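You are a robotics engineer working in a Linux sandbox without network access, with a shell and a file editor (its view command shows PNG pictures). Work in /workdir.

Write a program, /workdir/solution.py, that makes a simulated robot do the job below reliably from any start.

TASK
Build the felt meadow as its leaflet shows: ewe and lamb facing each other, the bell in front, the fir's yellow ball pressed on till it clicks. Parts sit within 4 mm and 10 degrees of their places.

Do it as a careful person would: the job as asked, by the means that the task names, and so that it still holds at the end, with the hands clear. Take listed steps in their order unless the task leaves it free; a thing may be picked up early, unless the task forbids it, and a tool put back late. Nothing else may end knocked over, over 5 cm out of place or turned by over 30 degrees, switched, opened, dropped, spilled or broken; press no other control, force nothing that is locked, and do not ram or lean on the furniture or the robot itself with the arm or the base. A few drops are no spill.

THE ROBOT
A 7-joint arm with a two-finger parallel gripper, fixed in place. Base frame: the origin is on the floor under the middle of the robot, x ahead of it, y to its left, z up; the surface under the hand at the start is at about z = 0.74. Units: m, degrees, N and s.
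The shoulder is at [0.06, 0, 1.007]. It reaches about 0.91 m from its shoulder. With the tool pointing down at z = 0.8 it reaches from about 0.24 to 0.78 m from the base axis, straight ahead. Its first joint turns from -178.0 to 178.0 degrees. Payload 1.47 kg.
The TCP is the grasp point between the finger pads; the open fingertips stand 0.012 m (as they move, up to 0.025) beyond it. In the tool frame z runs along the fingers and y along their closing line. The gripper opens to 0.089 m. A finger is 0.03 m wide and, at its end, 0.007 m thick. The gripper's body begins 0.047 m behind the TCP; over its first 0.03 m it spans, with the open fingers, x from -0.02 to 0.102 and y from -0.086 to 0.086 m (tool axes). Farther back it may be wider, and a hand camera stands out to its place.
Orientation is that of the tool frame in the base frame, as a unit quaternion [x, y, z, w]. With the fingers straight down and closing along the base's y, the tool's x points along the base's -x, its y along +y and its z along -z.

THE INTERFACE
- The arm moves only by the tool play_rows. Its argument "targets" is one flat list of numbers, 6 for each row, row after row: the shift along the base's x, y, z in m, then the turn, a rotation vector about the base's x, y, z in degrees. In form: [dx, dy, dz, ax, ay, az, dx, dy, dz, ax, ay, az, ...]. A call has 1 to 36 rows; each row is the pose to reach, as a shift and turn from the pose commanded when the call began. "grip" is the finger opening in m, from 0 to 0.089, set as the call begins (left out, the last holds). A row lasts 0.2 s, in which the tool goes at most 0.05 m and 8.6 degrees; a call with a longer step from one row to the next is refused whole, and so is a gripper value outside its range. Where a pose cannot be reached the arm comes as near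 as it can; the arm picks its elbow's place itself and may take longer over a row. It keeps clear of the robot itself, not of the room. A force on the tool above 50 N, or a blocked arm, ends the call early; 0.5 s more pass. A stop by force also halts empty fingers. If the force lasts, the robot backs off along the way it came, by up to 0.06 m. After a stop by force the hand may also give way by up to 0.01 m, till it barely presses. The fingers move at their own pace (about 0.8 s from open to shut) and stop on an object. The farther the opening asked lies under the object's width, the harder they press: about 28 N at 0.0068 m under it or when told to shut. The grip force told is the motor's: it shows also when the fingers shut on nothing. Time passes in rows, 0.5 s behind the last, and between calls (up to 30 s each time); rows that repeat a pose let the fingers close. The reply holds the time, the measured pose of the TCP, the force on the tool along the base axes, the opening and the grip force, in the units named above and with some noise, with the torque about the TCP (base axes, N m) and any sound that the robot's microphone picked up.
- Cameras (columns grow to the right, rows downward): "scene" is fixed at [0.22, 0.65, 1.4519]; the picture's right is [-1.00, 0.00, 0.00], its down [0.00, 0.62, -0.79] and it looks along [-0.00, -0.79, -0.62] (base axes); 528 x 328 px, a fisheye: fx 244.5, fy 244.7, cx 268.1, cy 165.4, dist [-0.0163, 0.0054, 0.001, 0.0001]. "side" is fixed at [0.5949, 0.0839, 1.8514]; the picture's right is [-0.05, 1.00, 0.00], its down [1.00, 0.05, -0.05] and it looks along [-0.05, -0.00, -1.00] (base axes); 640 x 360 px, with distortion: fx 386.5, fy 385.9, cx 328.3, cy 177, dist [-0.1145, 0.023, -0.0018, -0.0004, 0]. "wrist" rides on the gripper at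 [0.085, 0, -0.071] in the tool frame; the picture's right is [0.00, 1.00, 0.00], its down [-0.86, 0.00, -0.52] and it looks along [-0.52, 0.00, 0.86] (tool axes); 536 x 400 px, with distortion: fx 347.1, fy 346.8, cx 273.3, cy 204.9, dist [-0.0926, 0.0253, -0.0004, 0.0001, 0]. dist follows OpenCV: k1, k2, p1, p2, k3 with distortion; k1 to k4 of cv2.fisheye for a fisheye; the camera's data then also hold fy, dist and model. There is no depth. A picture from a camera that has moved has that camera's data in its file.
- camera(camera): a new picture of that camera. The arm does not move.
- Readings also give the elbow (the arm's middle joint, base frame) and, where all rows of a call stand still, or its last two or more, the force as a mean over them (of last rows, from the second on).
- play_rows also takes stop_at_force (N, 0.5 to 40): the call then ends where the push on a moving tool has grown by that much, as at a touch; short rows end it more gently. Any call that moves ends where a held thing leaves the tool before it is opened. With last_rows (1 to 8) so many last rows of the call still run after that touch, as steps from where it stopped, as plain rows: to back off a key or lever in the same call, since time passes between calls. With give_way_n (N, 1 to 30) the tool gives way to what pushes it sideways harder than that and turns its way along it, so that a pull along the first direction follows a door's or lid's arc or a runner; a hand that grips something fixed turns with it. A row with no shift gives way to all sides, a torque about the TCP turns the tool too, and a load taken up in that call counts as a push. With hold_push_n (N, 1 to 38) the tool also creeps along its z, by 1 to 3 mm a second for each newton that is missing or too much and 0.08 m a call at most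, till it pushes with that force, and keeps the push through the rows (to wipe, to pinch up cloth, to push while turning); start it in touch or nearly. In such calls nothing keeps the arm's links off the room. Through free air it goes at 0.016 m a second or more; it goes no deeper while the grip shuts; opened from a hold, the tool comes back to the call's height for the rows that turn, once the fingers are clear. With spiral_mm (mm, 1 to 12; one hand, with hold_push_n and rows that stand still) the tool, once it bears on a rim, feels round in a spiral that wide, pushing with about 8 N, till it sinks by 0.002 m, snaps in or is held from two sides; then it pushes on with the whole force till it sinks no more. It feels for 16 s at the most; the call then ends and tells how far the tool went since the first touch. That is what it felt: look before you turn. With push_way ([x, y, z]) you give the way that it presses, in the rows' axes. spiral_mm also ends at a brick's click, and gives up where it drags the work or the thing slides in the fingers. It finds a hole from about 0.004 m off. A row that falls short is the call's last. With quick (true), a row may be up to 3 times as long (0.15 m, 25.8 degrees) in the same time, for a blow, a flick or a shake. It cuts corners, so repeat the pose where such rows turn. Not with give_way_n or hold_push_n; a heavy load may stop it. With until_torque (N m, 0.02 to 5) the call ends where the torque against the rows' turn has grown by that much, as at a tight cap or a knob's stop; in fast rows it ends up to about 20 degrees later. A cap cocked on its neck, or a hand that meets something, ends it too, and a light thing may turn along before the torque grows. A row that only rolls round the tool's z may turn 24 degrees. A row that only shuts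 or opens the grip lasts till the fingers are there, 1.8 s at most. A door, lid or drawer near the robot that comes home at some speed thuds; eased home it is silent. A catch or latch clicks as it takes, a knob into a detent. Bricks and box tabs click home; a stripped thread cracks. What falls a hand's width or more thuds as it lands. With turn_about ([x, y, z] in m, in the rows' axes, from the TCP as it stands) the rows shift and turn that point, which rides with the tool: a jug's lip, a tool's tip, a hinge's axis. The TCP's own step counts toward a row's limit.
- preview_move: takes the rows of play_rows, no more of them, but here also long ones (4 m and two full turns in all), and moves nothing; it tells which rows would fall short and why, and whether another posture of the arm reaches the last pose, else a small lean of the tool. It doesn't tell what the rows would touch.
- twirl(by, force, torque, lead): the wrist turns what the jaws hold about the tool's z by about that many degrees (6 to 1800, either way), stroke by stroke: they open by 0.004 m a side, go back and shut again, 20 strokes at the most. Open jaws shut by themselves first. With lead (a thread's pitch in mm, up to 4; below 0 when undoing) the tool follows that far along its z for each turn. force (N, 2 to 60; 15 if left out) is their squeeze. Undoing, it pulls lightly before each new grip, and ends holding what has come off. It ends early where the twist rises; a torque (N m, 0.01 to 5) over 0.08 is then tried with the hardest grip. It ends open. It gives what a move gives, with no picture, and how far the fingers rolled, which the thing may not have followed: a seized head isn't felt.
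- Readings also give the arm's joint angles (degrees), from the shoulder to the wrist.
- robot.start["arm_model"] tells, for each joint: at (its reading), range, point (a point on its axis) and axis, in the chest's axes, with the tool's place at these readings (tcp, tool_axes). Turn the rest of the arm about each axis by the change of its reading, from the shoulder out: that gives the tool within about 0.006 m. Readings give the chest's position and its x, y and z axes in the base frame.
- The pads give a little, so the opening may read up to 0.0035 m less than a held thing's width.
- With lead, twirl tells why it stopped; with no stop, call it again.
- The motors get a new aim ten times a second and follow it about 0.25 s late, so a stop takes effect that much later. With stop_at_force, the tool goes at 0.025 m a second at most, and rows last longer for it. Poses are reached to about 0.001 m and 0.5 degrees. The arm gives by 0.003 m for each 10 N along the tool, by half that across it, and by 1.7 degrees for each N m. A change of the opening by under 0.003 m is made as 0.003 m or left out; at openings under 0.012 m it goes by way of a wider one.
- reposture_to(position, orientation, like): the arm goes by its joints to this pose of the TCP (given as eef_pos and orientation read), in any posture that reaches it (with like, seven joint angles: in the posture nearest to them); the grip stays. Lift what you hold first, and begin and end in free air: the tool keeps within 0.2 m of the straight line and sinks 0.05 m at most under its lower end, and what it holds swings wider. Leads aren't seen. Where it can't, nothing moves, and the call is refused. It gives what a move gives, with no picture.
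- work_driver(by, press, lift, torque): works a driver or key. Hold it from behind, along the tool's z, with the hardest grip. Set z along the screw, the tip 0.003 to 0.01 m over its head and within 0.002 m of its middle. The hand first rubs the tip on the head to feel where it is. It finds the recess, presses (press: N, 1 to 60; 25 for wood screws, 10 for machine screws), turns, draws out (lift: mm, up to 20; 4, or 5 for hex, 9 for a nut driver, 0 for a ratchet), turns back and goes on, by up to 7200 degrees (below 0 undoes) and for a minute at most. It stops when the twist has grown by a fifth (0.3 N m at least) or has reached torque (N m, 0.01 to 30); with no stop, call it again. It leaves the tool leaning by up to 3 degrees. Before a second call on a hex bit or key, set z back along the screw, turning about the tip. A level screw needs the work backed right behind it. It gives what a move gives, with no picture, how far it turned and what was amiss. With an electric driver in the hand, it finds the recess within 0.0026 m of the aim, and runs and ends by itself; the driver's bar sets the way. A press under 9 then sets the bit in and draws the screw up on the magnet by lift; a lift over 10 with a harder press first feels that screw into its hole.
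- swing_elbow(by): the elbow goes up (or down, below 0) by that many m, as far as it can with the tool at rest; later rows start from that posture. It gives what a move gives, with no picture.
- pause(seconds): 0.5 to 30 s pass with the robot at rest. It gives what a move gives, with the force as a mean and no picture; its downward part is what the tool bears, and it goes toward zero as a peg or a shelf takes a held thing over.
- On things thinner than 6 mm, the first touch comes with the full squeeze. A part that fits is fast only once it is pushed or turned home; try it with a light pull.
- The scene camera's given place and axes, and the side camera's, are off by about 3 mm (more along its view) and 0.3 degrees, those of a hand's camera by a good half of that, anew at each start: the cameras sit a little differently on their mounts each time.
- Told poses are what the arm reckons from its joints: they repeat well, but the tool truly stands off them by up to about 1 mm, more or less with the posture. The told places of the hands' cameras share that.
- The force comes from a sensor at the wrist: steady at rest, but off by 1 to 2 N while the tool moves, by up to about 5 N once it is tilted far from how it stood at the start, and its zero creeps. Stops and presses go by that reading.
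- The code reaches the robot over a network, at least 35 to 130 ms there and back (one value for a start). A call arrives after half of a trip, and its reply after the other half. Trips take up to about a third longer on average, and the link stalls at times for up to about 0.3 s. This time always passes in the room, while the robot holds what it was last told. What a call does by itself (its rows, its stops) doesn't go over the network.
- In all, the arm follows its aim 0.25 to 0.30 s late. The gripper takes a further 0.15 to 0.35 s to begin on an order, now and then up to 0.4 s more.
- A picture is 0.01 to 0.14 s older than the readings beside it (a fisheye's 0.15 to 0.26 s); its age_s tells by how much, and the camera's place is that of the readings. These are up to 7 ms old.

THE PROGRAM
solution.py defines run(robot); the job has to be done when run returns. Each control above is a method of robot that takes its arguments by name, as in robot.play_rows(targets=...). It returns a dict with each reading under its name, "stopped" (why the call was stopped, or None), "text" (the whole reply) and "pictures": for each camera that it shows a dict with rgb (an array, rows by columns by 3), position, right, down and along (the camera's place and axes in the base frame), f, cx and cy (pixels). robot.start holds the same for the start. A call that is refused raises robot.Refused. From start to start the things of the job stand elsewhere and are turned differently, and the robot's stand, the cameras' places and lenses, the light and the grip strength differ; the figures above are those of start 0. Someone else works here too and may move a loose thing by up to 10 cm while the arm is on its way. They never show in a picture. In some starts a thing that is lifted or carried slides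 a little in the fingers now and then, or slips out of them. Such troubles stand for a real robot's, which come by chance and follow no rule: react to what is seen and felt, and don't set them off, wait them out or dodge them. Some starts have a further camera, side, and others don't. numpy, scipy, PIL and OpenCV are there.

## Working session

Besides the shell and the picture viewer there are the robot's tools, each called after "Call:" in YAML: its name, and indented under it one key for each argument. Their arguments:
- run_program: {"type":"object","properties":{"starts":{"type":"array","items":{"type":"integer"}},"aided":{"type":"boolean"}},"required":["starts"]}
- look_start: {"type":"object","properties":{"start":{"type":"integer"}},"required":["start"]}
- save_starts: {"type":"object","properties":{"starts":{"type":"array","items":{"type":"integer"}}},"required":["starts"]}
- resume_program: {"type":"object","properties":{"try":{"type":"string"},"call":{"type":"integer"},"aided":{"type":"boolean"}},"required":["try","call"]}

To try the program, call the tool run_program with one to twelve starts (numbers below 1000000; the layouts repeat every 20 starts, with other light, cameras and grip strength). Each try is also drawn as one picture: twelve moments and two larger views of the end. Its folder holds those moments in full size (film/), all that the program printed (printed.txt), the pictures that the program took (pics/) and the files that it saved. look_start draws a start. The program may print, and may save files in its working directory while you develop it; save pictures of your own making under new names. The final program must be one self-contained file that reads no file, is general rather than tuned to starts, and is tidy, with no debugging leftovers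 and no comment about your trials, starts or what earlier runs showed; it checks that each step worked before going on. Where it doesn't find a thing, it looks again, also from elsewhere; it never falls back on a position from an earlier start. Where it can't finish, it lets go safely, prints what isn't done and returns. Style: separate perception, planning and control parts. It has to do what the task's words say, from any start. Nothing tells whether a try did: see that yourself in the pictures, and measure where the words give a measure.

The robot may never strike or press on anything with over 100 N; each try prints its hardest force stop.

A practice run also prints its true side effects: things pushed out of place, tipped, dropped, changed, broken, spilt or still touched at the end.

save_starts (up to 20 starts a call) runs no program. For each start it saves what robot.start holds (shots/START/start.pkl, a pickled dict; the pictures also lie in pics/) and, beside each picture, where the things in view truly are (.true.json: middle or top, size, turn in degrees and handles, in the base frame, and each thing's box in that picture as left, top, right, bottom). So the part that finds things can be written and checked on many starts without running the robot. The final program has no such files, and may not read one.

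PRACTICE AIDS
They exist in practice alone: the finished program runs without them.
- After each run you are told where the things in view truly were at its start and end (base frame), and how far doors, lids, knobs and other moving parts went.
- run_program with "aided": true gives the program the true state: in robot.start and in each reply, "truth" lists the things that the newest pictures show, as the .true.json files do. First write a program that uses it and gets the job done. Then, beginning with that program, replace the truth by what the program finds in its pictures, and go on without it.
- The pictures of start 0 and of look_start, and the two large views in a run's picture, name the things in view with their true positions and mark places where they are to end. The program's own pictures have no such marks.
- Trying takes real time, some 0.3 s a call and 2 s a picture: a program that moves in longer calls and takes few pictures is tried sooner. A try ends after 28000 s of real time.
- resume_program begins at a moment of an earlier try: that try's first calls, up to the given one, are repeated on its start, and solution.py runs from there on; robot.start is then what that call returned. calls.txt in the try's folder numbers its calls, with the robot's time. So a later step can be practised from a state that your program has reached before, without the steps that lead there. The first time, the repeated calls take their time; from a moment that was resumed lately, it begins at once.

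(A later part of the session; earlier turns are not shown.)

View /workdir/tmp/a.png

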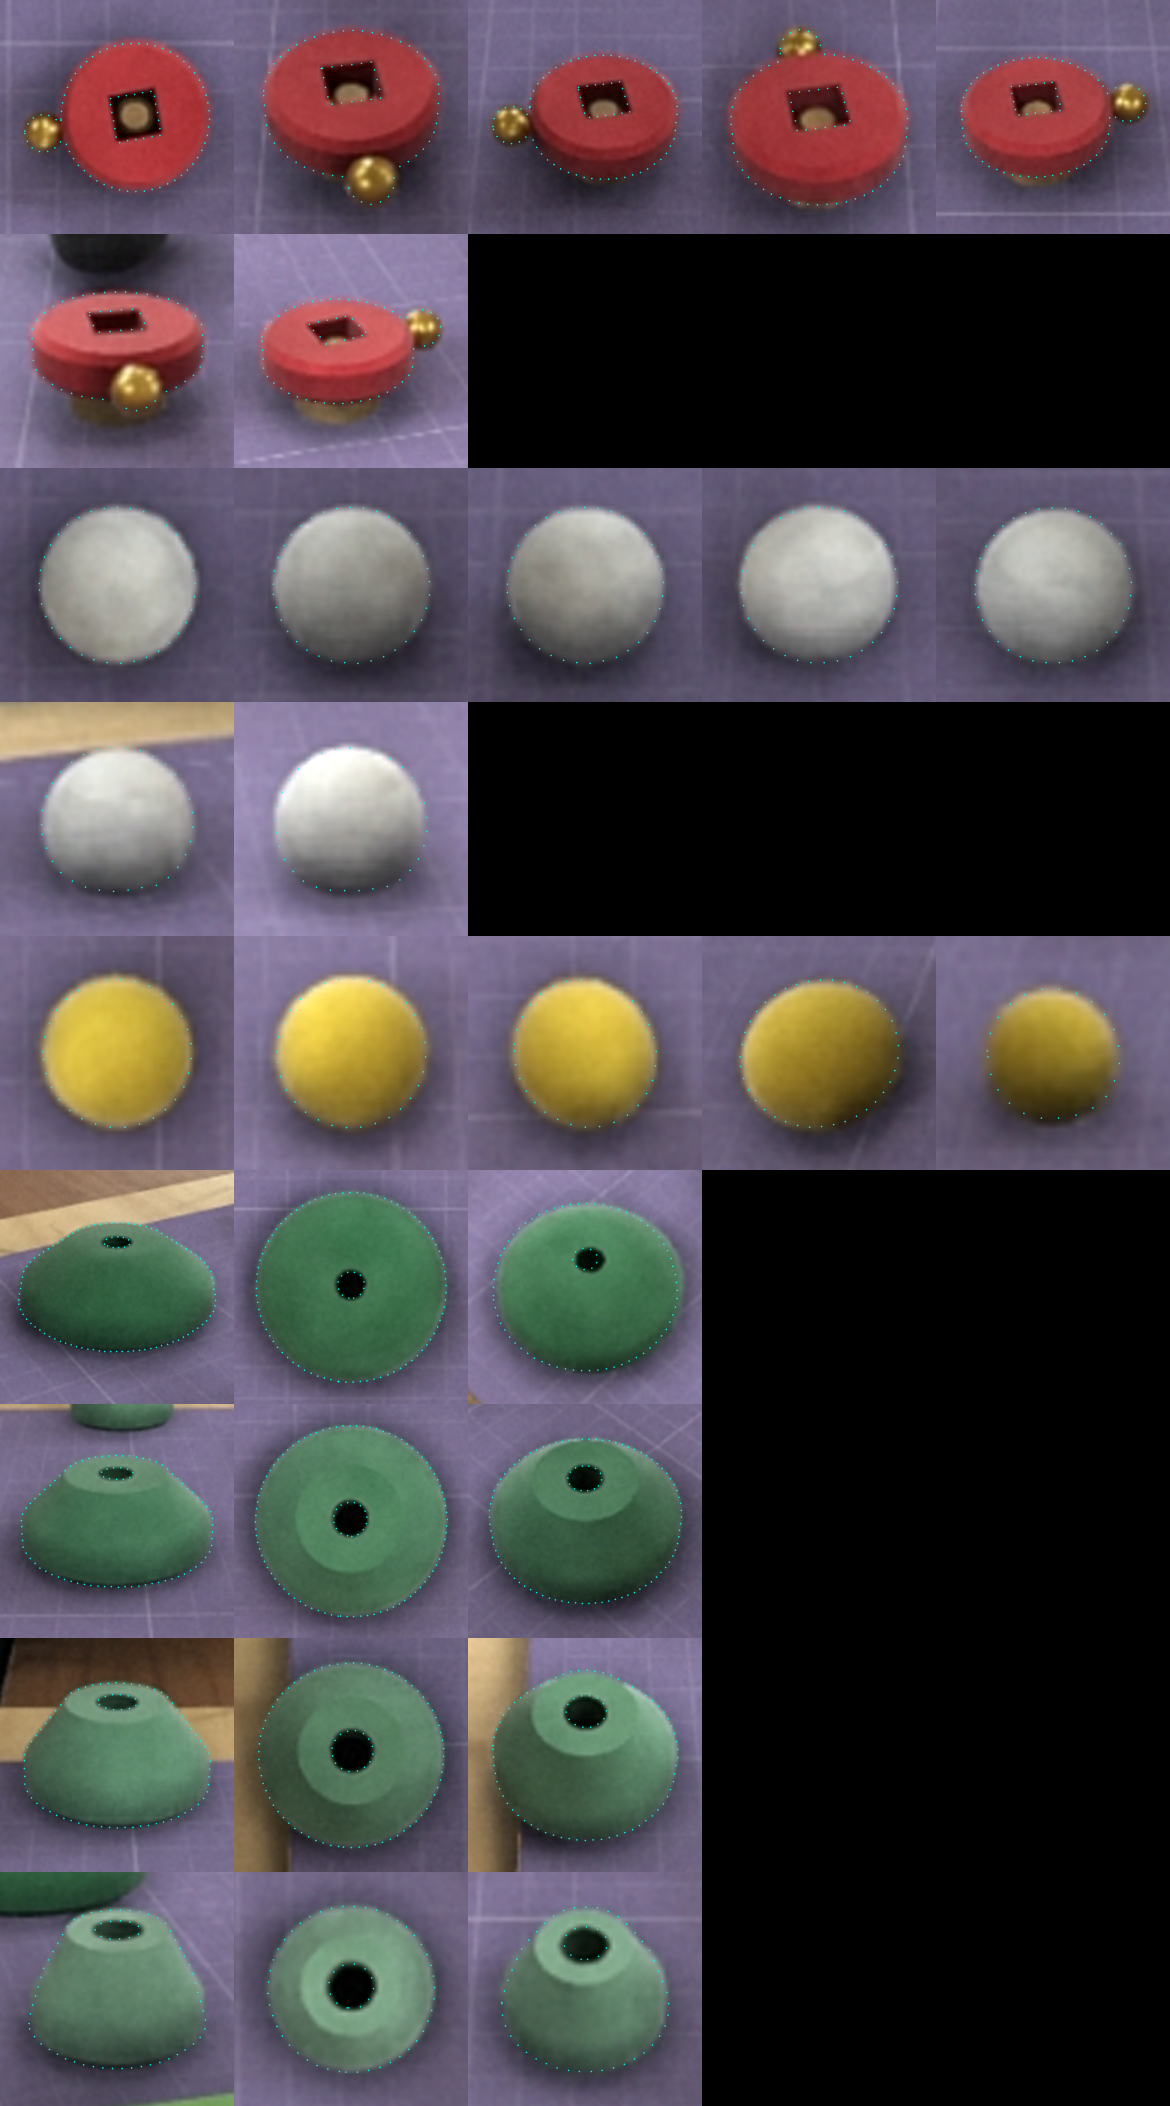

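View /workdir/tmp/b.png

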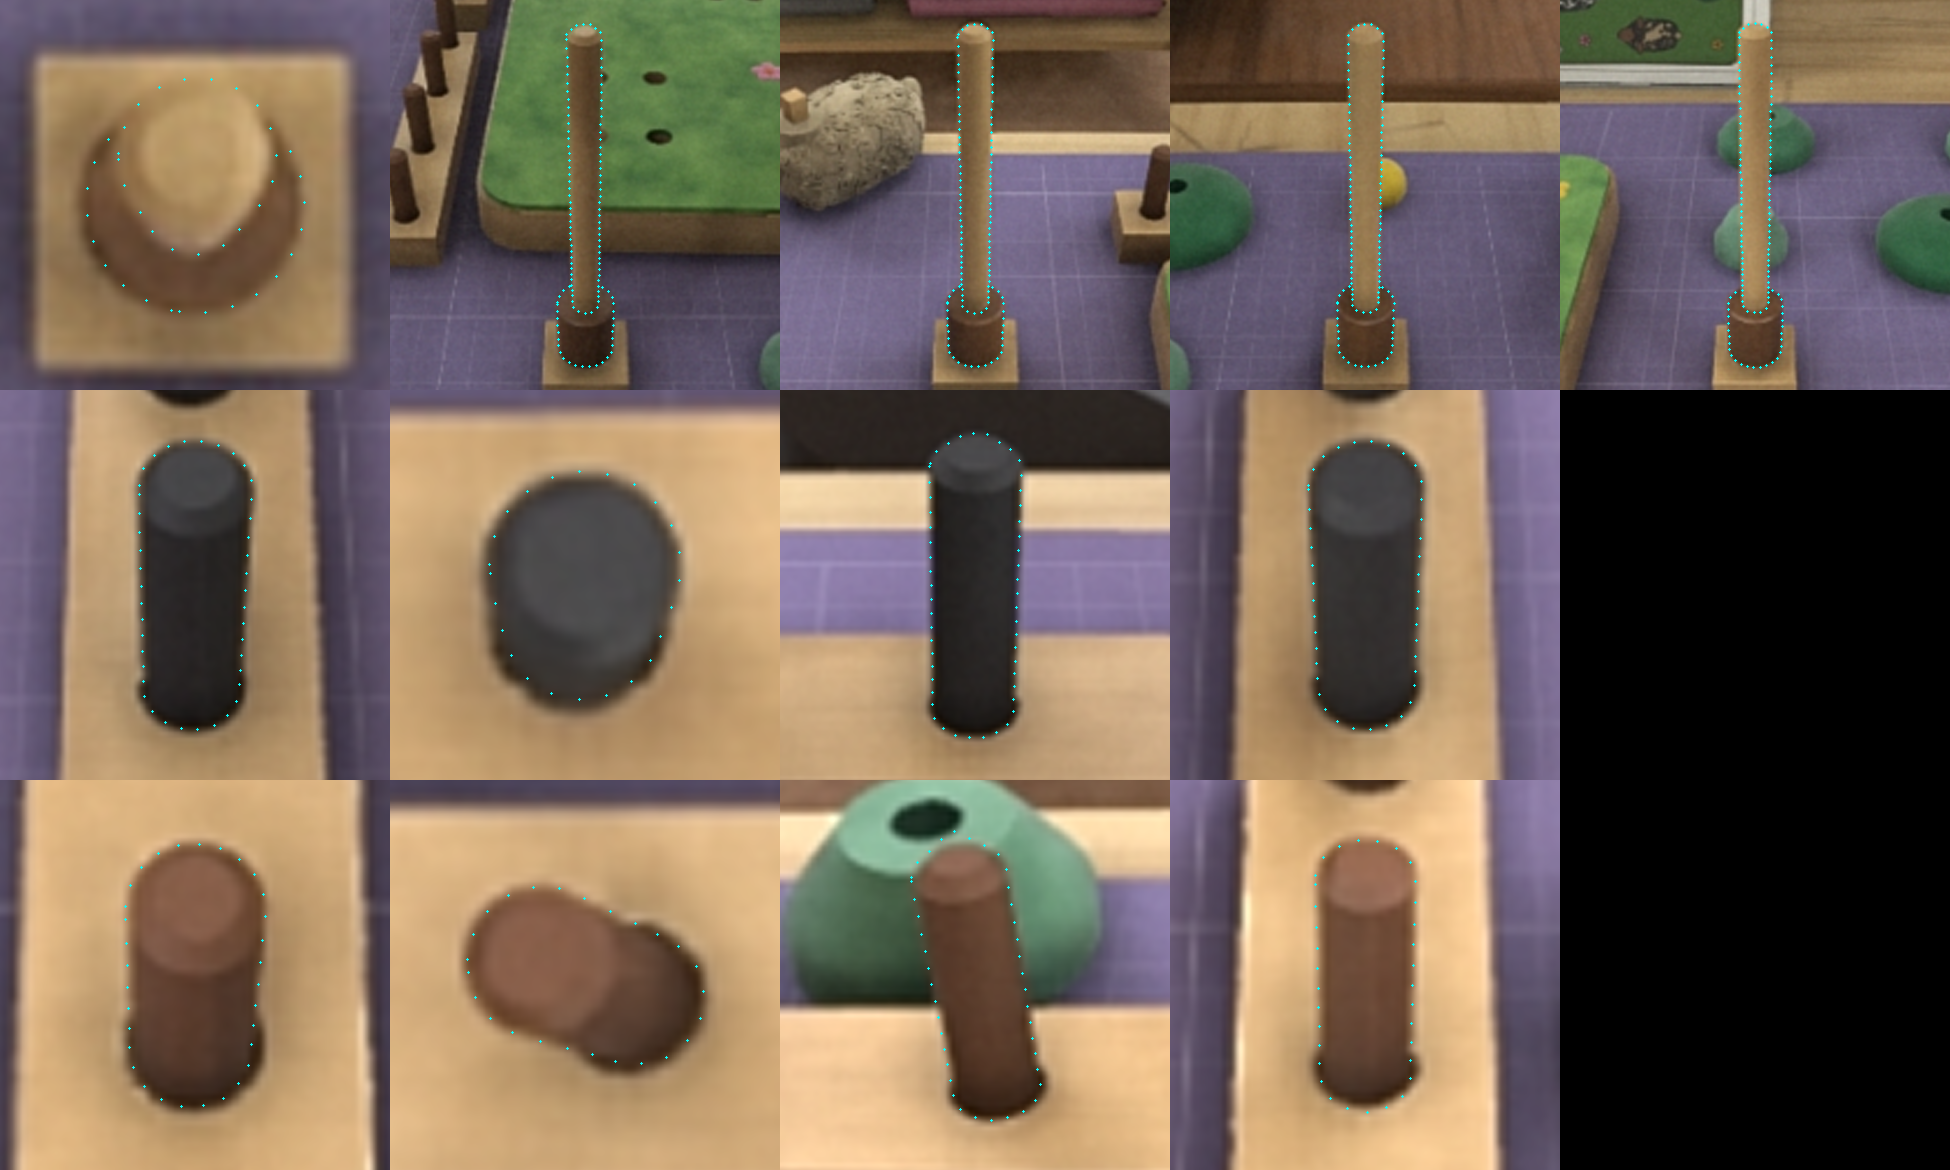

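```bash
cd /workdir && ls && ls dev tmp runs && cat dev/base.py && cat dev/cam.py && cat dev/shapefit.py
```

```text
dev
pics
runs
shots
solution.py
start0
tmp
dev:
base.py
cam.py
shapefit.py

runs:
002_start9
003_start9
004_start9
005_start17
006_start9

tmp:
a.png
all_scene.png
all_side.png
all_wrist.png
b.png
ba.py
ba2.py
ba9.py
c.png
env.py
env2.py
fix17.npy
fix9.npy
g.py
m.py
mont.py
ortho.py
pm.py
s0_scene.png
s0_side.png
s0_wrist.png
sf1.py
sf2.py
sf3.py
side1.png
side12.png
side3.png
side6.png
t.py
t.txt
import numpy as np, cv2, pickle, time
from scipy.spatial.transform import Rotation as Rot
np.set_printoptions(precision=4, suppress=True, linewidth=160)
def unit(v): v=np.asarray(v,float); return v/np.linalg.norm(v)
RD=Rot.from_quat([0,1,0,0])
def down(yaw, lean=0, roll=0):
    return Rot.from_euler('ZYX',[yaw,-lean,roll],degrees=True)*RD
def angles(R):
    y,l,r=(R*RD.inv()).as_euler('ZYX',degrees=True); return np.array([y,-l,r])
CAM=np.array([0.085,0,-0.071])
def wrap(a): return (a+180)%360-180
class Arm:
    def __init__(s,robot):
        s.r=robot; s.take(robot.start); s.t0=time.time()
    def take(s,r):
        s.last=r; s.p=np.array(r['eef_pos']); s.R=Rot.from_quat(r['orientation'])
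        if r['stopped']: print('STOP',r['stopped'])
        return r
    def rows(s,poses,**kw):
        t=[]
        for p,R in poses: t+=list(np.asarray(p)-s.p)+list((R*s.R.inv()).as_rotvec(degrees=True))
        return s.take(s.r.play_rows(targets=[float(x) for x in t],**kw))
    def go(s,p,R=None,step=0.045,hold=0,**kw):
        p=np.array(p,float); R=s.R if R is None else R
        a0,a1=angles(s.R),angles(R)
        az=lambda q: np.degrees(np.arctan2(q[1],q[0]-0.06))
        j7=s.last['joint angles']; 
        cur=az(s.p)+180-j7[6]-(az(s.p)-j7[0]-j7[2])*0.5
        a0[0]=cur+wrap(a0[0]-cur)
        a1[0]=az(p)+180+wrap(a1[0]-az(p)-180)
        d=p-s.p; w=a1-a0; p0=s.p
        n=int(max(1,np.ceil(np.linalg.norm(d)/step),np.ceil(np.abs(w).sum()/8)))
        P=[(p0+d*k/n,down(*(a0+w*k/n))) for k in range(1,n+1)]+[(p,R)]*hold
        for i in range(0,len(P),20):
            r=s.rows(P[i:i+20],**kw)
            if r['stopped']: break
        e=s.p-p; ea=(s.R*R.inv()).as_rotvec(degrees=True)
        if np.linalg.norm(e)>0.002 and not kw: print('off',e,r['text'])
        s.err=np.r_[e*1000,ea]
        return r
    def shot(s,name,cam='wrist'):
        r=s.r.camera(camera=cam); r=dict(r); r['state']=s.last
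        pickle.dump(r,open(f'{name}.pkl','wb'))
        return r
    def view(s,target,yaw,elev,dist):
        R=down(yaw,58.85-elev)
        along=R.apply([-0.517,0,0.856])
        return np.array(target)-along*dist-R.apply(CAM),R
    def grip(s,w):
        return s.rows([(s.p,s.R)],grip=w)
import numpy as np, cv2, pickle
from scipy.spatial.transform import Rotation as Rot
np.set_printoptions(precision=4, suppress=True, linewidth=180)
class View:
    def __init__(s,pic,fix=None):
        s.rgb=pic['rgb']; s.pic=pic
        s.K=np.array([[pic['f'],0,pic['cx']],[0,pic['fy'],pic['cy']],[0,0,1]]); s.d=np.array(pic['dist'],float)
        R=np.array([pic['right'],pic['down'],pic['along']]).T
        u,_,v=np.linalg.svd(R); s.R0=u@v; s.p0=np.array(pic['position'],float)
        s.setfix(np.zeros(6) if fix is None else fix)
    def setfix(s,fix):
        s.R=s.R0@Rot.from_rotvec(fix[3:6]).as_matrix(); s.p=s.p0+s.R0@fix[:3]
    def proj(s,P):
        Q=(np.asarray(P,float)-s.p)@s.R
        x=Q[...,0]/Q[...,2]; y=Q[...,1]/Q[...,2]; r=x*x+y*y; k1,k2,p1,p2,k3=s.d
        g=1+r*(k1+r*(k2+r*k3))
        return np.stack([s.K[0,0]*(x*g+2*p1*x*y+p2*(r+2*x*x))+s.K[0,2], s.K[1,1]*(y*g+p1*(r+2*y*y)+2*p2*x*y)+s.K[1,2]],-1)
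    def ray(s,uv):
        uv=np.asarray(uv,float); n=cv2.undistortPointsIter(uv.reshape(-1,1,2),s.K,s.d,None,None,(3,30,1e-9)).reshape(uv.shape)
        d=np.concatenate([n,np.ones(n.shape[:-1]+(1,))],-1)@s.R.T
        return d/np.linalg.norm(d,axis=-1,keepdims=True)
    def plane(s,uv,z):
        d=s.ray(uv); return s.p+d*((z-s.p[2])/d[...,2:3])
def load(f,fix=None):
    r=pickle.load(open(f,'rb')); v=View(r['pictures']['wrist'],fix); v.state=r.get('state'); return v
import sys; sys.path.insert(0,'/workdir/dev')
from cam import *
from scipy import ndimage as ni, optimize as op
import glob
def spow(v,e): return np.sign(v)*np.abs(v)**e
def blob(a,b,c,n=2,m=2,at=(0,0,0),taper=(0,0),floor=None,k=40):
    u,v=np.meshgrid(np.linspace(-np.pi/2,np.pi/2,k//2+1),np.linspace(0,2*np.pi,k,endpoint=False))
    d=np.stack([np.sin(u),np.cos(u)*np.cos(v),np.cos(u)*np.sin(v)],-1).reshape(-1,3)
    r=(np.abs(d[:,0])**n+(np.abs(d[:,1])**m+np.abs(d[:,2])**m)**(n/m))**(-1/n); P=d*r[:,None]
    P[:,1]*=1-taper[0]*P[:,0]; P[:,2]*=1-taper[1]*P[:,0]
    P=P*[a,b,c]+at
    if floor is not None: P[:,2]=np.maximum(P[:,2],floor)
    return P
def lathe(prof,at=(0,0,0),k=48):
    a=np.linspace(0,2*np.pi,k,endpoint=False)
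    return np.vstack([np.c_[r*np.cos(a),r*np.sin(a),z+0*a] for r,z in prof])+at
def prism(prof,at=(0,0,0)):
    return np.array([[sx*h,sy*h,z] for h,z in prof for sx in(-1,1) for sy in(-1,1)])+at
def contour(v,pieces,spacing=2.0):
    out=[]; H=[]
    for P,layer,face in pieces:
        Q=(P-v.p)@v.R; xy=Q[:,:2]/Q[:,2:]*347
        idx=cv2.convexHull(xy.astype(np.float32),returnPoints=False)[:,0]; H.append((idx,xy[idx]))
    for i,(P,layer,face) in enumerate(pieces):
        if face is not None and face@(v.p-P.mean(0))/np.linalg.norm(v.p-P.mean(0))<0.3: continue
        idx,a=H[i]; e=np.roll(a,-1,0)-a; L=np.linalg.norm(e,axis=1)+1e-9; cum=np.r_[0,np.cumsum(L)]
        s=np.arange(0.3,cum[-1],spacing); k=np.searchsorted(cum,s)-1; t=(s-cum[k])/L[k]
        n=np.c_[e[k,1],-e[k,0]]/L[k,None]; xy=a[k]+e[k]*t[:,None]
        if ((xy-a.mean(0))*n).sum()<0: n=-n
        keep=np.ones(len(s),bool)
        for j,(P2,l2,f2) in enumerate(pieces):
            if j!=i and l2>=layer and f2 is None:
                h=H[j][1].astype(np.float32); keep&=np.array([cv2.pointPolygonTest(h,(float(x),float(y)),True)<-1.0 for x,y in xy])
        out.append((i,idx[k][keep],idx[(k+1)%len(idx)][keep],t[keep],n[keep]))
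    return out
def feat(v):
    if not hasattr(v,'F'):
        L=np.log(v.rgb.astype(np.float32)+25); m=L.mean(2,keepdims=True)
        v.F=np.concatenate([(L-m)*3,m*1.0],2); v.F=cv2.GaussianBlur(v.F,(0,0),0.5)
    return v.F
def edges(v,uv,n,L):
    s=np.arange(-L-1,L+1.01,0.5); t=np.c_[-n[:,1],n[:,0]]; prof=0
    for o in(-1,0,1):
        P=(uv[:,None]+n[:,None]*s[None,:,None]+t[:,None]*o).astype(np.float32)
        prof=prof+cv2.remap(feat(v),P[...,0],P[...,1],cv2.INTER_CUBIC)/3
    g=np.linalg.norm(prof[:,2:]-prof[:,:-2],axis=2); s=s[1:-1]
    w=g*np.exp(-0.5*(s/(L*0.7))**2); k=np.clip(w.argmax(1),1,len(s)-2); r=np.arange(len(k))
    a,b,c=g[r,k-1],g[r,k],g[r,k+1]
    d=np.clip(0.5*(a-c)/np.minimum(a-2*b+c,-1e-6),-1,1)*0.5
    return s[k]+d,np.clip(b/0.15,0,1)
def fit(views,model,par,free,Ls=(8,6,4,3,2,2,2),name=None,prior={}):
    par=dict(par)
    def world(par):
        R=Rot.from_euler('ZYX',[par['yaw'],par.get('pitch',0),par.get('roll',0)],degrees=True).as_matrix(); t=np.array([par['x'],par['y'],par['z']])
        return [((P@R.T+t)/1000,l,None if f is None else R@np.array(f,float)) for P,l,f in model(par)]
    p0=dict(par)
    for it,L in enumerate(Ls):
        W=world(par); obs=[]
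        for v in views:
            for i,ia,ib,t,n in contour(v,W):
                if not len(t): continue
                uv=v.proj(W[i][0][ia]*(1-t[:,None])+W[i][0][ib]*t[:,None]); d,w=edges(v,uv,n,min(L,3) if W[i][1]>0 and it>1 else L)
                obs.append((v,i,ia,ib,t,n,uv+n*d[:,None],w))
        fr=[k for k in free if it>=2 or k in('x','y','z','yaw')]
        def res(x):
            q={**par,**dict(zip(fr,x))}; W=world(q)
            return np.concatenate([((v.proj(W[i][0][ia]*(1-t[:,None])+W[i][0][ib]*t[:,None])-e)*n).sum(1)*w for v,i,ia,ib,t,n,e,w in obs]+[[(q[k]-p0[k])*prior.get(k,0.05) for k in fr]])
        s=op.least_squares(res,[par[k] for k in fr],loss='cauchy',f_scale=max(0.5,L/4),max_nfev=12,diff_step=None); par.update(zip(fr,s.x))
    print(name,'mad px',round(np.median(np.abs(s.fun)),3),{k:round(float(par[k]),2) for k in par})
    ims=[]; W=world(par); c=np.vstack([w[0] for w in W]); 
    for v in views:
        uv=v.proj(c); m=(uv.max(0)+uv.min(0))/2; sc=380/((uv.max(0)-uv.min(0)).max()+16)
        im=cv2.warpAffine(v.rgb,np.array([[-sc,0,195+m[0]*sc],[0,-sc,195+m[1]*sc]]),(390,390),flags=cv2.INTER_CUBIC)
        for i,ia,ib,t,n in contour(v,W,3):
            for q in v.proj(W[i][0][ia]*(1-t[:,None])+W[i][0][ib]*t[:,None]): cv2.circle(im,tuple(np.round(195-(q-m)*sc).astype(int).tolist()),1,(0,255,255),-1)
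        ims.append(im)
    while len(ims)%5: ims.append(ims[0]*0)
    return par,np.vstack([np.hstack(ims[i:i+5]) for i in range(0,len(ims),5)])
def views9(n):
    fix=np.load('/workdir/tmp/fix9.npy')
    return [load(f,fix) for f in sorted(glob.glob(f'/workdir/runs/004_start9/{n}?.pkl')+glob.glob(f'/workdir/runs/006_start9/{n}?.pkl'))]
```

```bash
cd /workdir && cat tmp/t.txt | head -80; cat tmp/ortho.py; cat tmp/pm.py
```

```text
--- 0 [0.566, 0.17, 0.761] -45.0 [0.314, 0.154, 0.024] base in slab [-0.28 -0.52]
  black leg      rel  -0.161  -0.150 z 0.030 r 0.389 size [0.011, 0.011, 0.052] yaw 0.0 tilt 0 
  black leg      rel  -0.117  -0.150 z 0.030 r 0.405 size [0.011, 0.011, 0.052] yaw 0.0 tilt 0 
  black leg      rel  -0.073  -0.151 z 0.030 r 0.424 size [0.011, 0.011, 0.052] yaw 0.0 tilt 0 
  black leg      rel  -0.029  -0.151 z 0.030 r 0.447 size [0.011, 0.011, 0.052] yaw 0.0 tilt 0 
  ewe body       rel  -0.310   0.076 z 0.036 r 0.597 size [0.09, 0.053, 0.072] yaw -158.0 tilt 0 
  ewe head       rel  -0.342  -0.025 z 0.014 r 0.499 size [0.044, 0.055, 0.028] yaw -119.0 tilt 0 
  bell collar    rel  -0.221  -0.014 z 0.011 r 0.510 size [0.033, 0.024, 0.008] yaw 10.0 tilt 0 
  tail pompom    rel  -0.182  -0.095 z 0.008 r 0.436 size [0.018, 0.018, 0.015] yaw -68.0 tilt 0 
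  brown leg      rel   0.029  -0.151 z 0.025 r 0.482 size [0.009, 0.009, 0.042] yaw 0.0 tilt 0 
  brown leg      rel   0.073  -0.151 z 0.025 r 0.511 size [0.009, 0.009, 0.042] yaw 0.0 tilt 0 
  brown leg      rel   0.117  -0.151 z 0.025 r 0.542 size [0.009, 0.009, 0.042] yaw 0.0 tilt 0 
  brown leg      rel   0.161  -0.151 z 0.025 r 0.575 size [0.009, 0.009, 0.042] yaw 0.0 tilt 0 
  lamb body      rel   0.371  -0.164 z 0.024 r 0.742 size [0.075, 0.04, 0.052] yaw -34.0 tilt 13 
  lamb head      rel  -0.368  -0.120 z 0.010 r 0.411 size [0.038, 0.051, 0.024] yaw 46.0 tilt 24 
  fir trunk      rel   0.230  -0.080 z 0.067 r 0.674 size [0.018, 0.018, 0.127] yaw 0.0 tilt 0 
--- 1 [0.566, 0.241, 0.761] -45.0 [0.314, 0.154, 0.024] base in slab [-0.23  -0.571]
  black leg      rel  -0.161  -0.151 z 0.030 r 0.426 size [0.011, 0.011, 0.052] yaw 0.0 tilt 0 
  black leg      rel  -0.117  -0.151 z 0.030 r 0.435 size [0.011, 0.011, 0.052] yaw 0.0 tilt 0 
  black leg      rel  -0.073  -0.151 z 0.030 r 0.448 size [0.011, 0.011, 0.052] yaw 0.0 tilt 0 
  black leg      rel  -0.029  -0.151 z 0.030 r 0.466 size [0.011, 0.011, 0.052] yaw 0.0 tilt 0 
  ewe body       rel  -0.246   0.079 z 0.036 r 0.650 size [0.09, 0.053, 0.072] yaw 67.0 tilt 0 
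  ewe head       rel  -0.343   0.039 z 0.014 r 0.620 size [0.044, 0.055, 0.028] yaw -134.0 tilt 0 
  bell collar    rel  -0.220  -0.015 z 0.011 r 0.556 size [0.033, 0.024, 0.008] yaw 10.0 tilt 0 
  tail pompom    rel  -0.197  -0.146 z 0.008 r 0.426 size [0.018, 0.018, 0.015] yaw -166.0 tilt 0 
  brown leg      rel   0.117  -0.151 z 0.025 r 0.544 size [0.009, 0.009, 0.042] yaw 0.0 tilt 0 
  brown leg      rel   0.161  -0.151 z 0.025 r 0.573 size [0.009, 0.009, 0.042] yaw 0.0 tilt 0 
  lamb body      rel   0.330  -0.190 z 0.026 r 0.677 size [0.075, 0.04, 0.052] yaw -23.0 tilt 0 
  lamb head      rel  -0.337  -0.132 z 0.012 r 0.452 size [0.038, 0.051, 0.024] yaw 1.0 tilt 0 
  fir trunk      rel   0.231  -0.081 z 0.067 r 0.672 size [0.018, 0.018, 0.127] yaw 0.0 tilt 0 
  largest fir tier rel   0.310  -0.006 z 0.010 r 0.781 size [0.058, 0.055, 0.02] yaw 0.0 tilt 0 
  large fir tier rel   0.100  -0.202 z 0.010 r 0.495 size [0.049, 0.047, 0.02] yaw -7.0 tilt 0 
--- 2 [0.53, 0.417, 0.761] -45.0 [0.314, 0.154, 0.024] base in slab [-0.08 -0.67]
  black leg      rel  -0.161  -0.150 z 0.030 r 0.526 size [0.011, 0.011, 0.052] yaw 0.0 tilt 0 
  black leg      rel  -0.117  -0.150 z 0.030 r 0.521 size [0.011, 0.011, 0.052] yaw 0.0 tilt 0 
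  black leg      rel  -0.073  -0.149 z 0.030 r 0.520 size [0.011, 0.011, 0.052] yaw 0.0 tilt 0 
  black leg      rel  -0.029  -0.149 z 0.030 r 0.523 size [0.011, 0.011, 0.052] yaw 0.0 tilt 0 
  ewe body       rel  -0.218   0.069 z 0.036 r 0.751 size [0.09, 0.053, 0.072] yaw -75.0 tilt 0 
  ewe head       rel  -0.380   0.042 z 0.011 r 0.772 size [0.044, 0.055, 0.028] yaw -176.0 tilt 62 
  bell collar    rel  -0.221  -0.014 z 0.011 r 0.670 size [0.033, 0.024, 0.008] yaw 10.0 tilt 0 
  tail pompom    rel  -0.172  -0.112 z 0.008 r 0.565 size [0.018, 0.018, 0.015] yaw -8.0 tilt 0 
  brown leg      rel   0.029  -0.149 z 0.025 r 0.532 size [0.009, 0.009, 0.042] yaw 0.0 tilt 0 
  brown leg      rel   0.073  -0.149 z 0.025 r 0.542 size [0.009, 0.009, 0.042] yaw 0.0 tilt 0 
  brown leg      rel   0.117  -0.149 z 0.025 r 0.556 size [0.009, 0.009, 0.042] yaw 0.0 tilt 0 
  brown leg      rel   0.161  -0.150 z 0.025 r 0.573 size [0.009, 0.009, 0.042] yaw 0.0 tilt 0 
  lamb body      rel   0.341  -0.157 z 0.026 r 0.663 size [0.075, 0.04, 0.052] yaw -56.0 tilt 0 
  lamb head      rel  -0.231  -0.097 z 0.012 r 0.592 size [0.038, 0.051, 0.024] yaw -177.0 tilt 0 
  fir trunk      rel   0.230  -0.080 z 0.067 r 0.666 size [0.018, 0.018, 0.127] yaw 0.0 tilt 0 
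--- 3 [0.456, 0.318, 0.761] 140.0 [0.314, 0.154, 0.024] base in slab [0.145 0.537]
  black leg      rel   0.194   0.161 z 0.030 r 0.379 size [0.011, 0.011, 0.052] yaw 175.0 tilt 0 
  black leg      rel   0.150   0.165 z 0.030 r 0.372 size [0.011, 0.011, 0.052] yaw 175.0 tilt 0 
  black leg      rel   0.106   0.169 z 0.030 r 0.370 size [0.011, 0.011, 0.052] yaw 175.0 tilt 0 
  black leg      rel   0.062   0.172 z 0.030 r 0.374 size [0.011, 0.011, 0.052] yaw 175.0 tilt 0 
  ewe body       rel   0.336  -0.091 z 0.036 r 0.656 size [0.09, 0.053, 0.072] yaw 1.0 tilt 0 
  ewe head       rel   0.399   0.047 z 0.010 r 0.551 size [0.044, 0.055, 0.028] yaw 116.0 tilt 51 
  bell collar    rel   0.241   0.021 z 0.011 r 0.525 size [0.033, 0.024, 0.008] yaw -175.0 tilt 0 
  tail pompom    rel   0.275   0.058 z 0.008 r 0.496 size [0.018, 0.018, 0.015] yaw 18.0 tilt 0 
  brown leg      rel   0.004   0.177 z 0.025 r 0.386 size [0.009, 0.009, 0.042] yaw 175.0 tilt 0 
  brown leg      rel  -0.040   0.181 z 0.025 r 0.401 size [0.009, 0.009, 0.042] yaw 175.0 tilt 0 
  brown leg      rel  -0.084   0.185 z 0.025 r 0.419 size [0.009, 0.009, 0.042] yaw 175.0 tilt 0 
  brown leg      rel  -0.128   0.189 z 0.025 r 0.441 size [0.009, 0.009, 0.042] yaw 175.0 tilt 0 
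  lamb body      rel  -0.287   0.227 z 0.026 r 0.532 size [0.075, 0.04, 0.052] yaw 20.0 tilt 0 
  lamb head      rel   0.372   0.140 z 0.012 r 0.457 size [0.038, 0.051, 0.024] yaw 178.0 tilt 0 
  fir trunk      rel  -0.202   0.126 z 0.067 r 0.538 size [0.018, 0.018, 0.127] yaw 175.0 tilt 0 
--- 4 [0.46, 0.276, 0.761] -45.0 [0.314, 0.154, 0.024] base in slab [-0.13 -0.52]
  black leg      rel  -0.161  -0.150 z 0.030 r 0.372 size [0.011, 0.011, 0.052] yaw 0.0 tilt 0 
  black leg      rel  -0.117  -0.150 z 0.030 r 0.371 size [0.011, 0.011, 0.052] yaw 0.0 tilt 0 
  black leg      rel  -0.073  -0.151 z 0.030 r 0.374 size [0.011, 0.011, 0.052] yaw 0.0 tilt 0 
  black leg      rel  -0.029  -0.151 z 0.030 r 0.383 size [0.011, 0.011, 0.052] yaw 0.0 tilt 0 
  ewe body       rel  -0.332   0.083 z 0.036 r 0.636 size [0.09, 0.053, 0.072] yaw 26.0 tilt 0 
  ewe head       rel  -0.380  -0.022 z 0.007 r 0.558 size [0.044, 0.055, 0.028] yaw 86.0 tilt 48 
  bell collar    rel  -0.221  -0.014 z 0.011 r 0.514 size [0.033, 0.024, 0.008] yaw 10.0 tilt 0 
  tail pompom    rel  -0.182  -0.058 z 0.008 r 0.465 size [0.018, 0.018, 0.015] yaw 37.0 tilt 0 
  brown leg      rel   0.029  -0.151 z 0.025 r 0.403 size [0.009, 0.009, 0.042] yaw 0.0 tilt 0 
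  brown leg      rel   0.073  -0.151 z 0.025 r 0.422 size [0.009, 0.009, 0.042] yaw 0.0 tilt 0 
  brown leg      rel   0.117  -0.151 z 0.025 r 0.445 size [0.009, 0.009, 0.042] yaw 0.0 tilt 0 
  brown leg      rel   0.161  -0.151 z 0.025 r 0.470 size [0.009, 0.009, 0.042] yaw 0.0 tilt 0 
  lamb body      rel   0.355  -0.198 z 0.026 r 0.582 size [0.075, 0.04, 0.052] yaw 111.0 tilt 0 
  lamb head      rel  -0.223  -0.134 z 0.012 r 0.397 size [0.038, 0.051, 0.024] yaw -15.0 tilt 0 
  fir trunk      rel   0.230  -0.080 z 0.067 r 0.569 size [0.018, 0.018, 0.127] yaw 0.0 tilt 0 
import sys; sys.path.insert(0,'dev')
from cam import *
import json
def bench(i):
    T=json.load(open(f'shots/{i}/pics/000_side.true.json'))['things']+json.load(open(f'shots/{i}/pics/000_scene.true.json'))['things']
    t=[t for t in T if t['name']=='fir trunk'][0]; a=np.radians(t['yaw'])
    R=np.array([[np.cos(a),-np.sin(a),0],[np.sin(a),np.cos(a),0],[0,0,1]])
    o=np.array(t['centre'])-R@[0.23,-0.08,0]; o[2]=0
    return o,R
if __name__=='__main__':
  ims=[]
  for i in range(20):
    v=View(pickle.load(open(f'shots/{i}/start.pkl','rb'))['pictures']['side']); o,R=bench(i)
    X,Y=np.meshgrid(np.arange(-0.5,0.5,0.0015),np.arange(0.2,-0.28,-0.0015))
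    P=np.stack([X,Y,X*0+0.755],-1)@R.T+o; uv=v.proj(P).astype(np.float32)
    im=cv2.remap(v.rgb,uv[...,0],uv[...,1],cv2.INTER_CUBIC)
    b=R.T@(np.array([0.06,0,0])-o)
    for r in (0.72,0.8): cv2.circle(im,(int((b[0]+0.5)/0.0015),int((0.2-b[1])/0.0015)),int(r/0.0015),(255,0,0),1)
    cv2.putText(im,str(i),(5,25),0,0.9,(255,255,0),2); ims.append(im)
  ims.append(ims[0]*0)
  cv2.imwrite('tmp/a.png',np.vstack([np.hstack(ims[r*3:r*3+3]) for r in range(4)])[...,::-1])
  cv2.imwrite('tmp/b.png',np.vstack([np.hstack(ims[r*3:r*3+3]) for r in range(4,7)])[...,::-1])
import sys,cv2,numpy as np,pickle,os
# usage: pm.py out cols scale crop files.pkl ; rotated 180 so that up is up
out,cols,sc,crop=sys.argv[1],int(sys.argv[2]),float(sys.argv[3]),sys.argv[4]; ims=[]
for f in sys.argv[5:]:
    if not os.path.exists(f): continue
    r=pickle.load(open(f,'rb')); p=list(r['pictures'].values())[0] if 'pictures' in r else r
    im=p['rgb'][...,::-1]
    if crop!='-':
        x0,y0,x1,y1=map(int,crop.split(',')); im=im[y0:y1,x0:x1]
    im=im[::-1,::-1].copy()
    im=cv2.resize(im,None,fx=sc,fy=sc,interpolation=cv2.INTER_CUBIC if sc>1 else cv2.INTER_AREA)
    cv2.putText(im,os.path.basename(f)[:-4],(4,14),0,0.5,(0,255,255),1); ims.append(im)
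while len(ims)%cols: ims.append(np.zeros_like(ims[0]))
cv2.imwrite(out,np.vstack([np.hstack(ims[i:i+cols]) for i in range(0,len(ims),cols)]))
```

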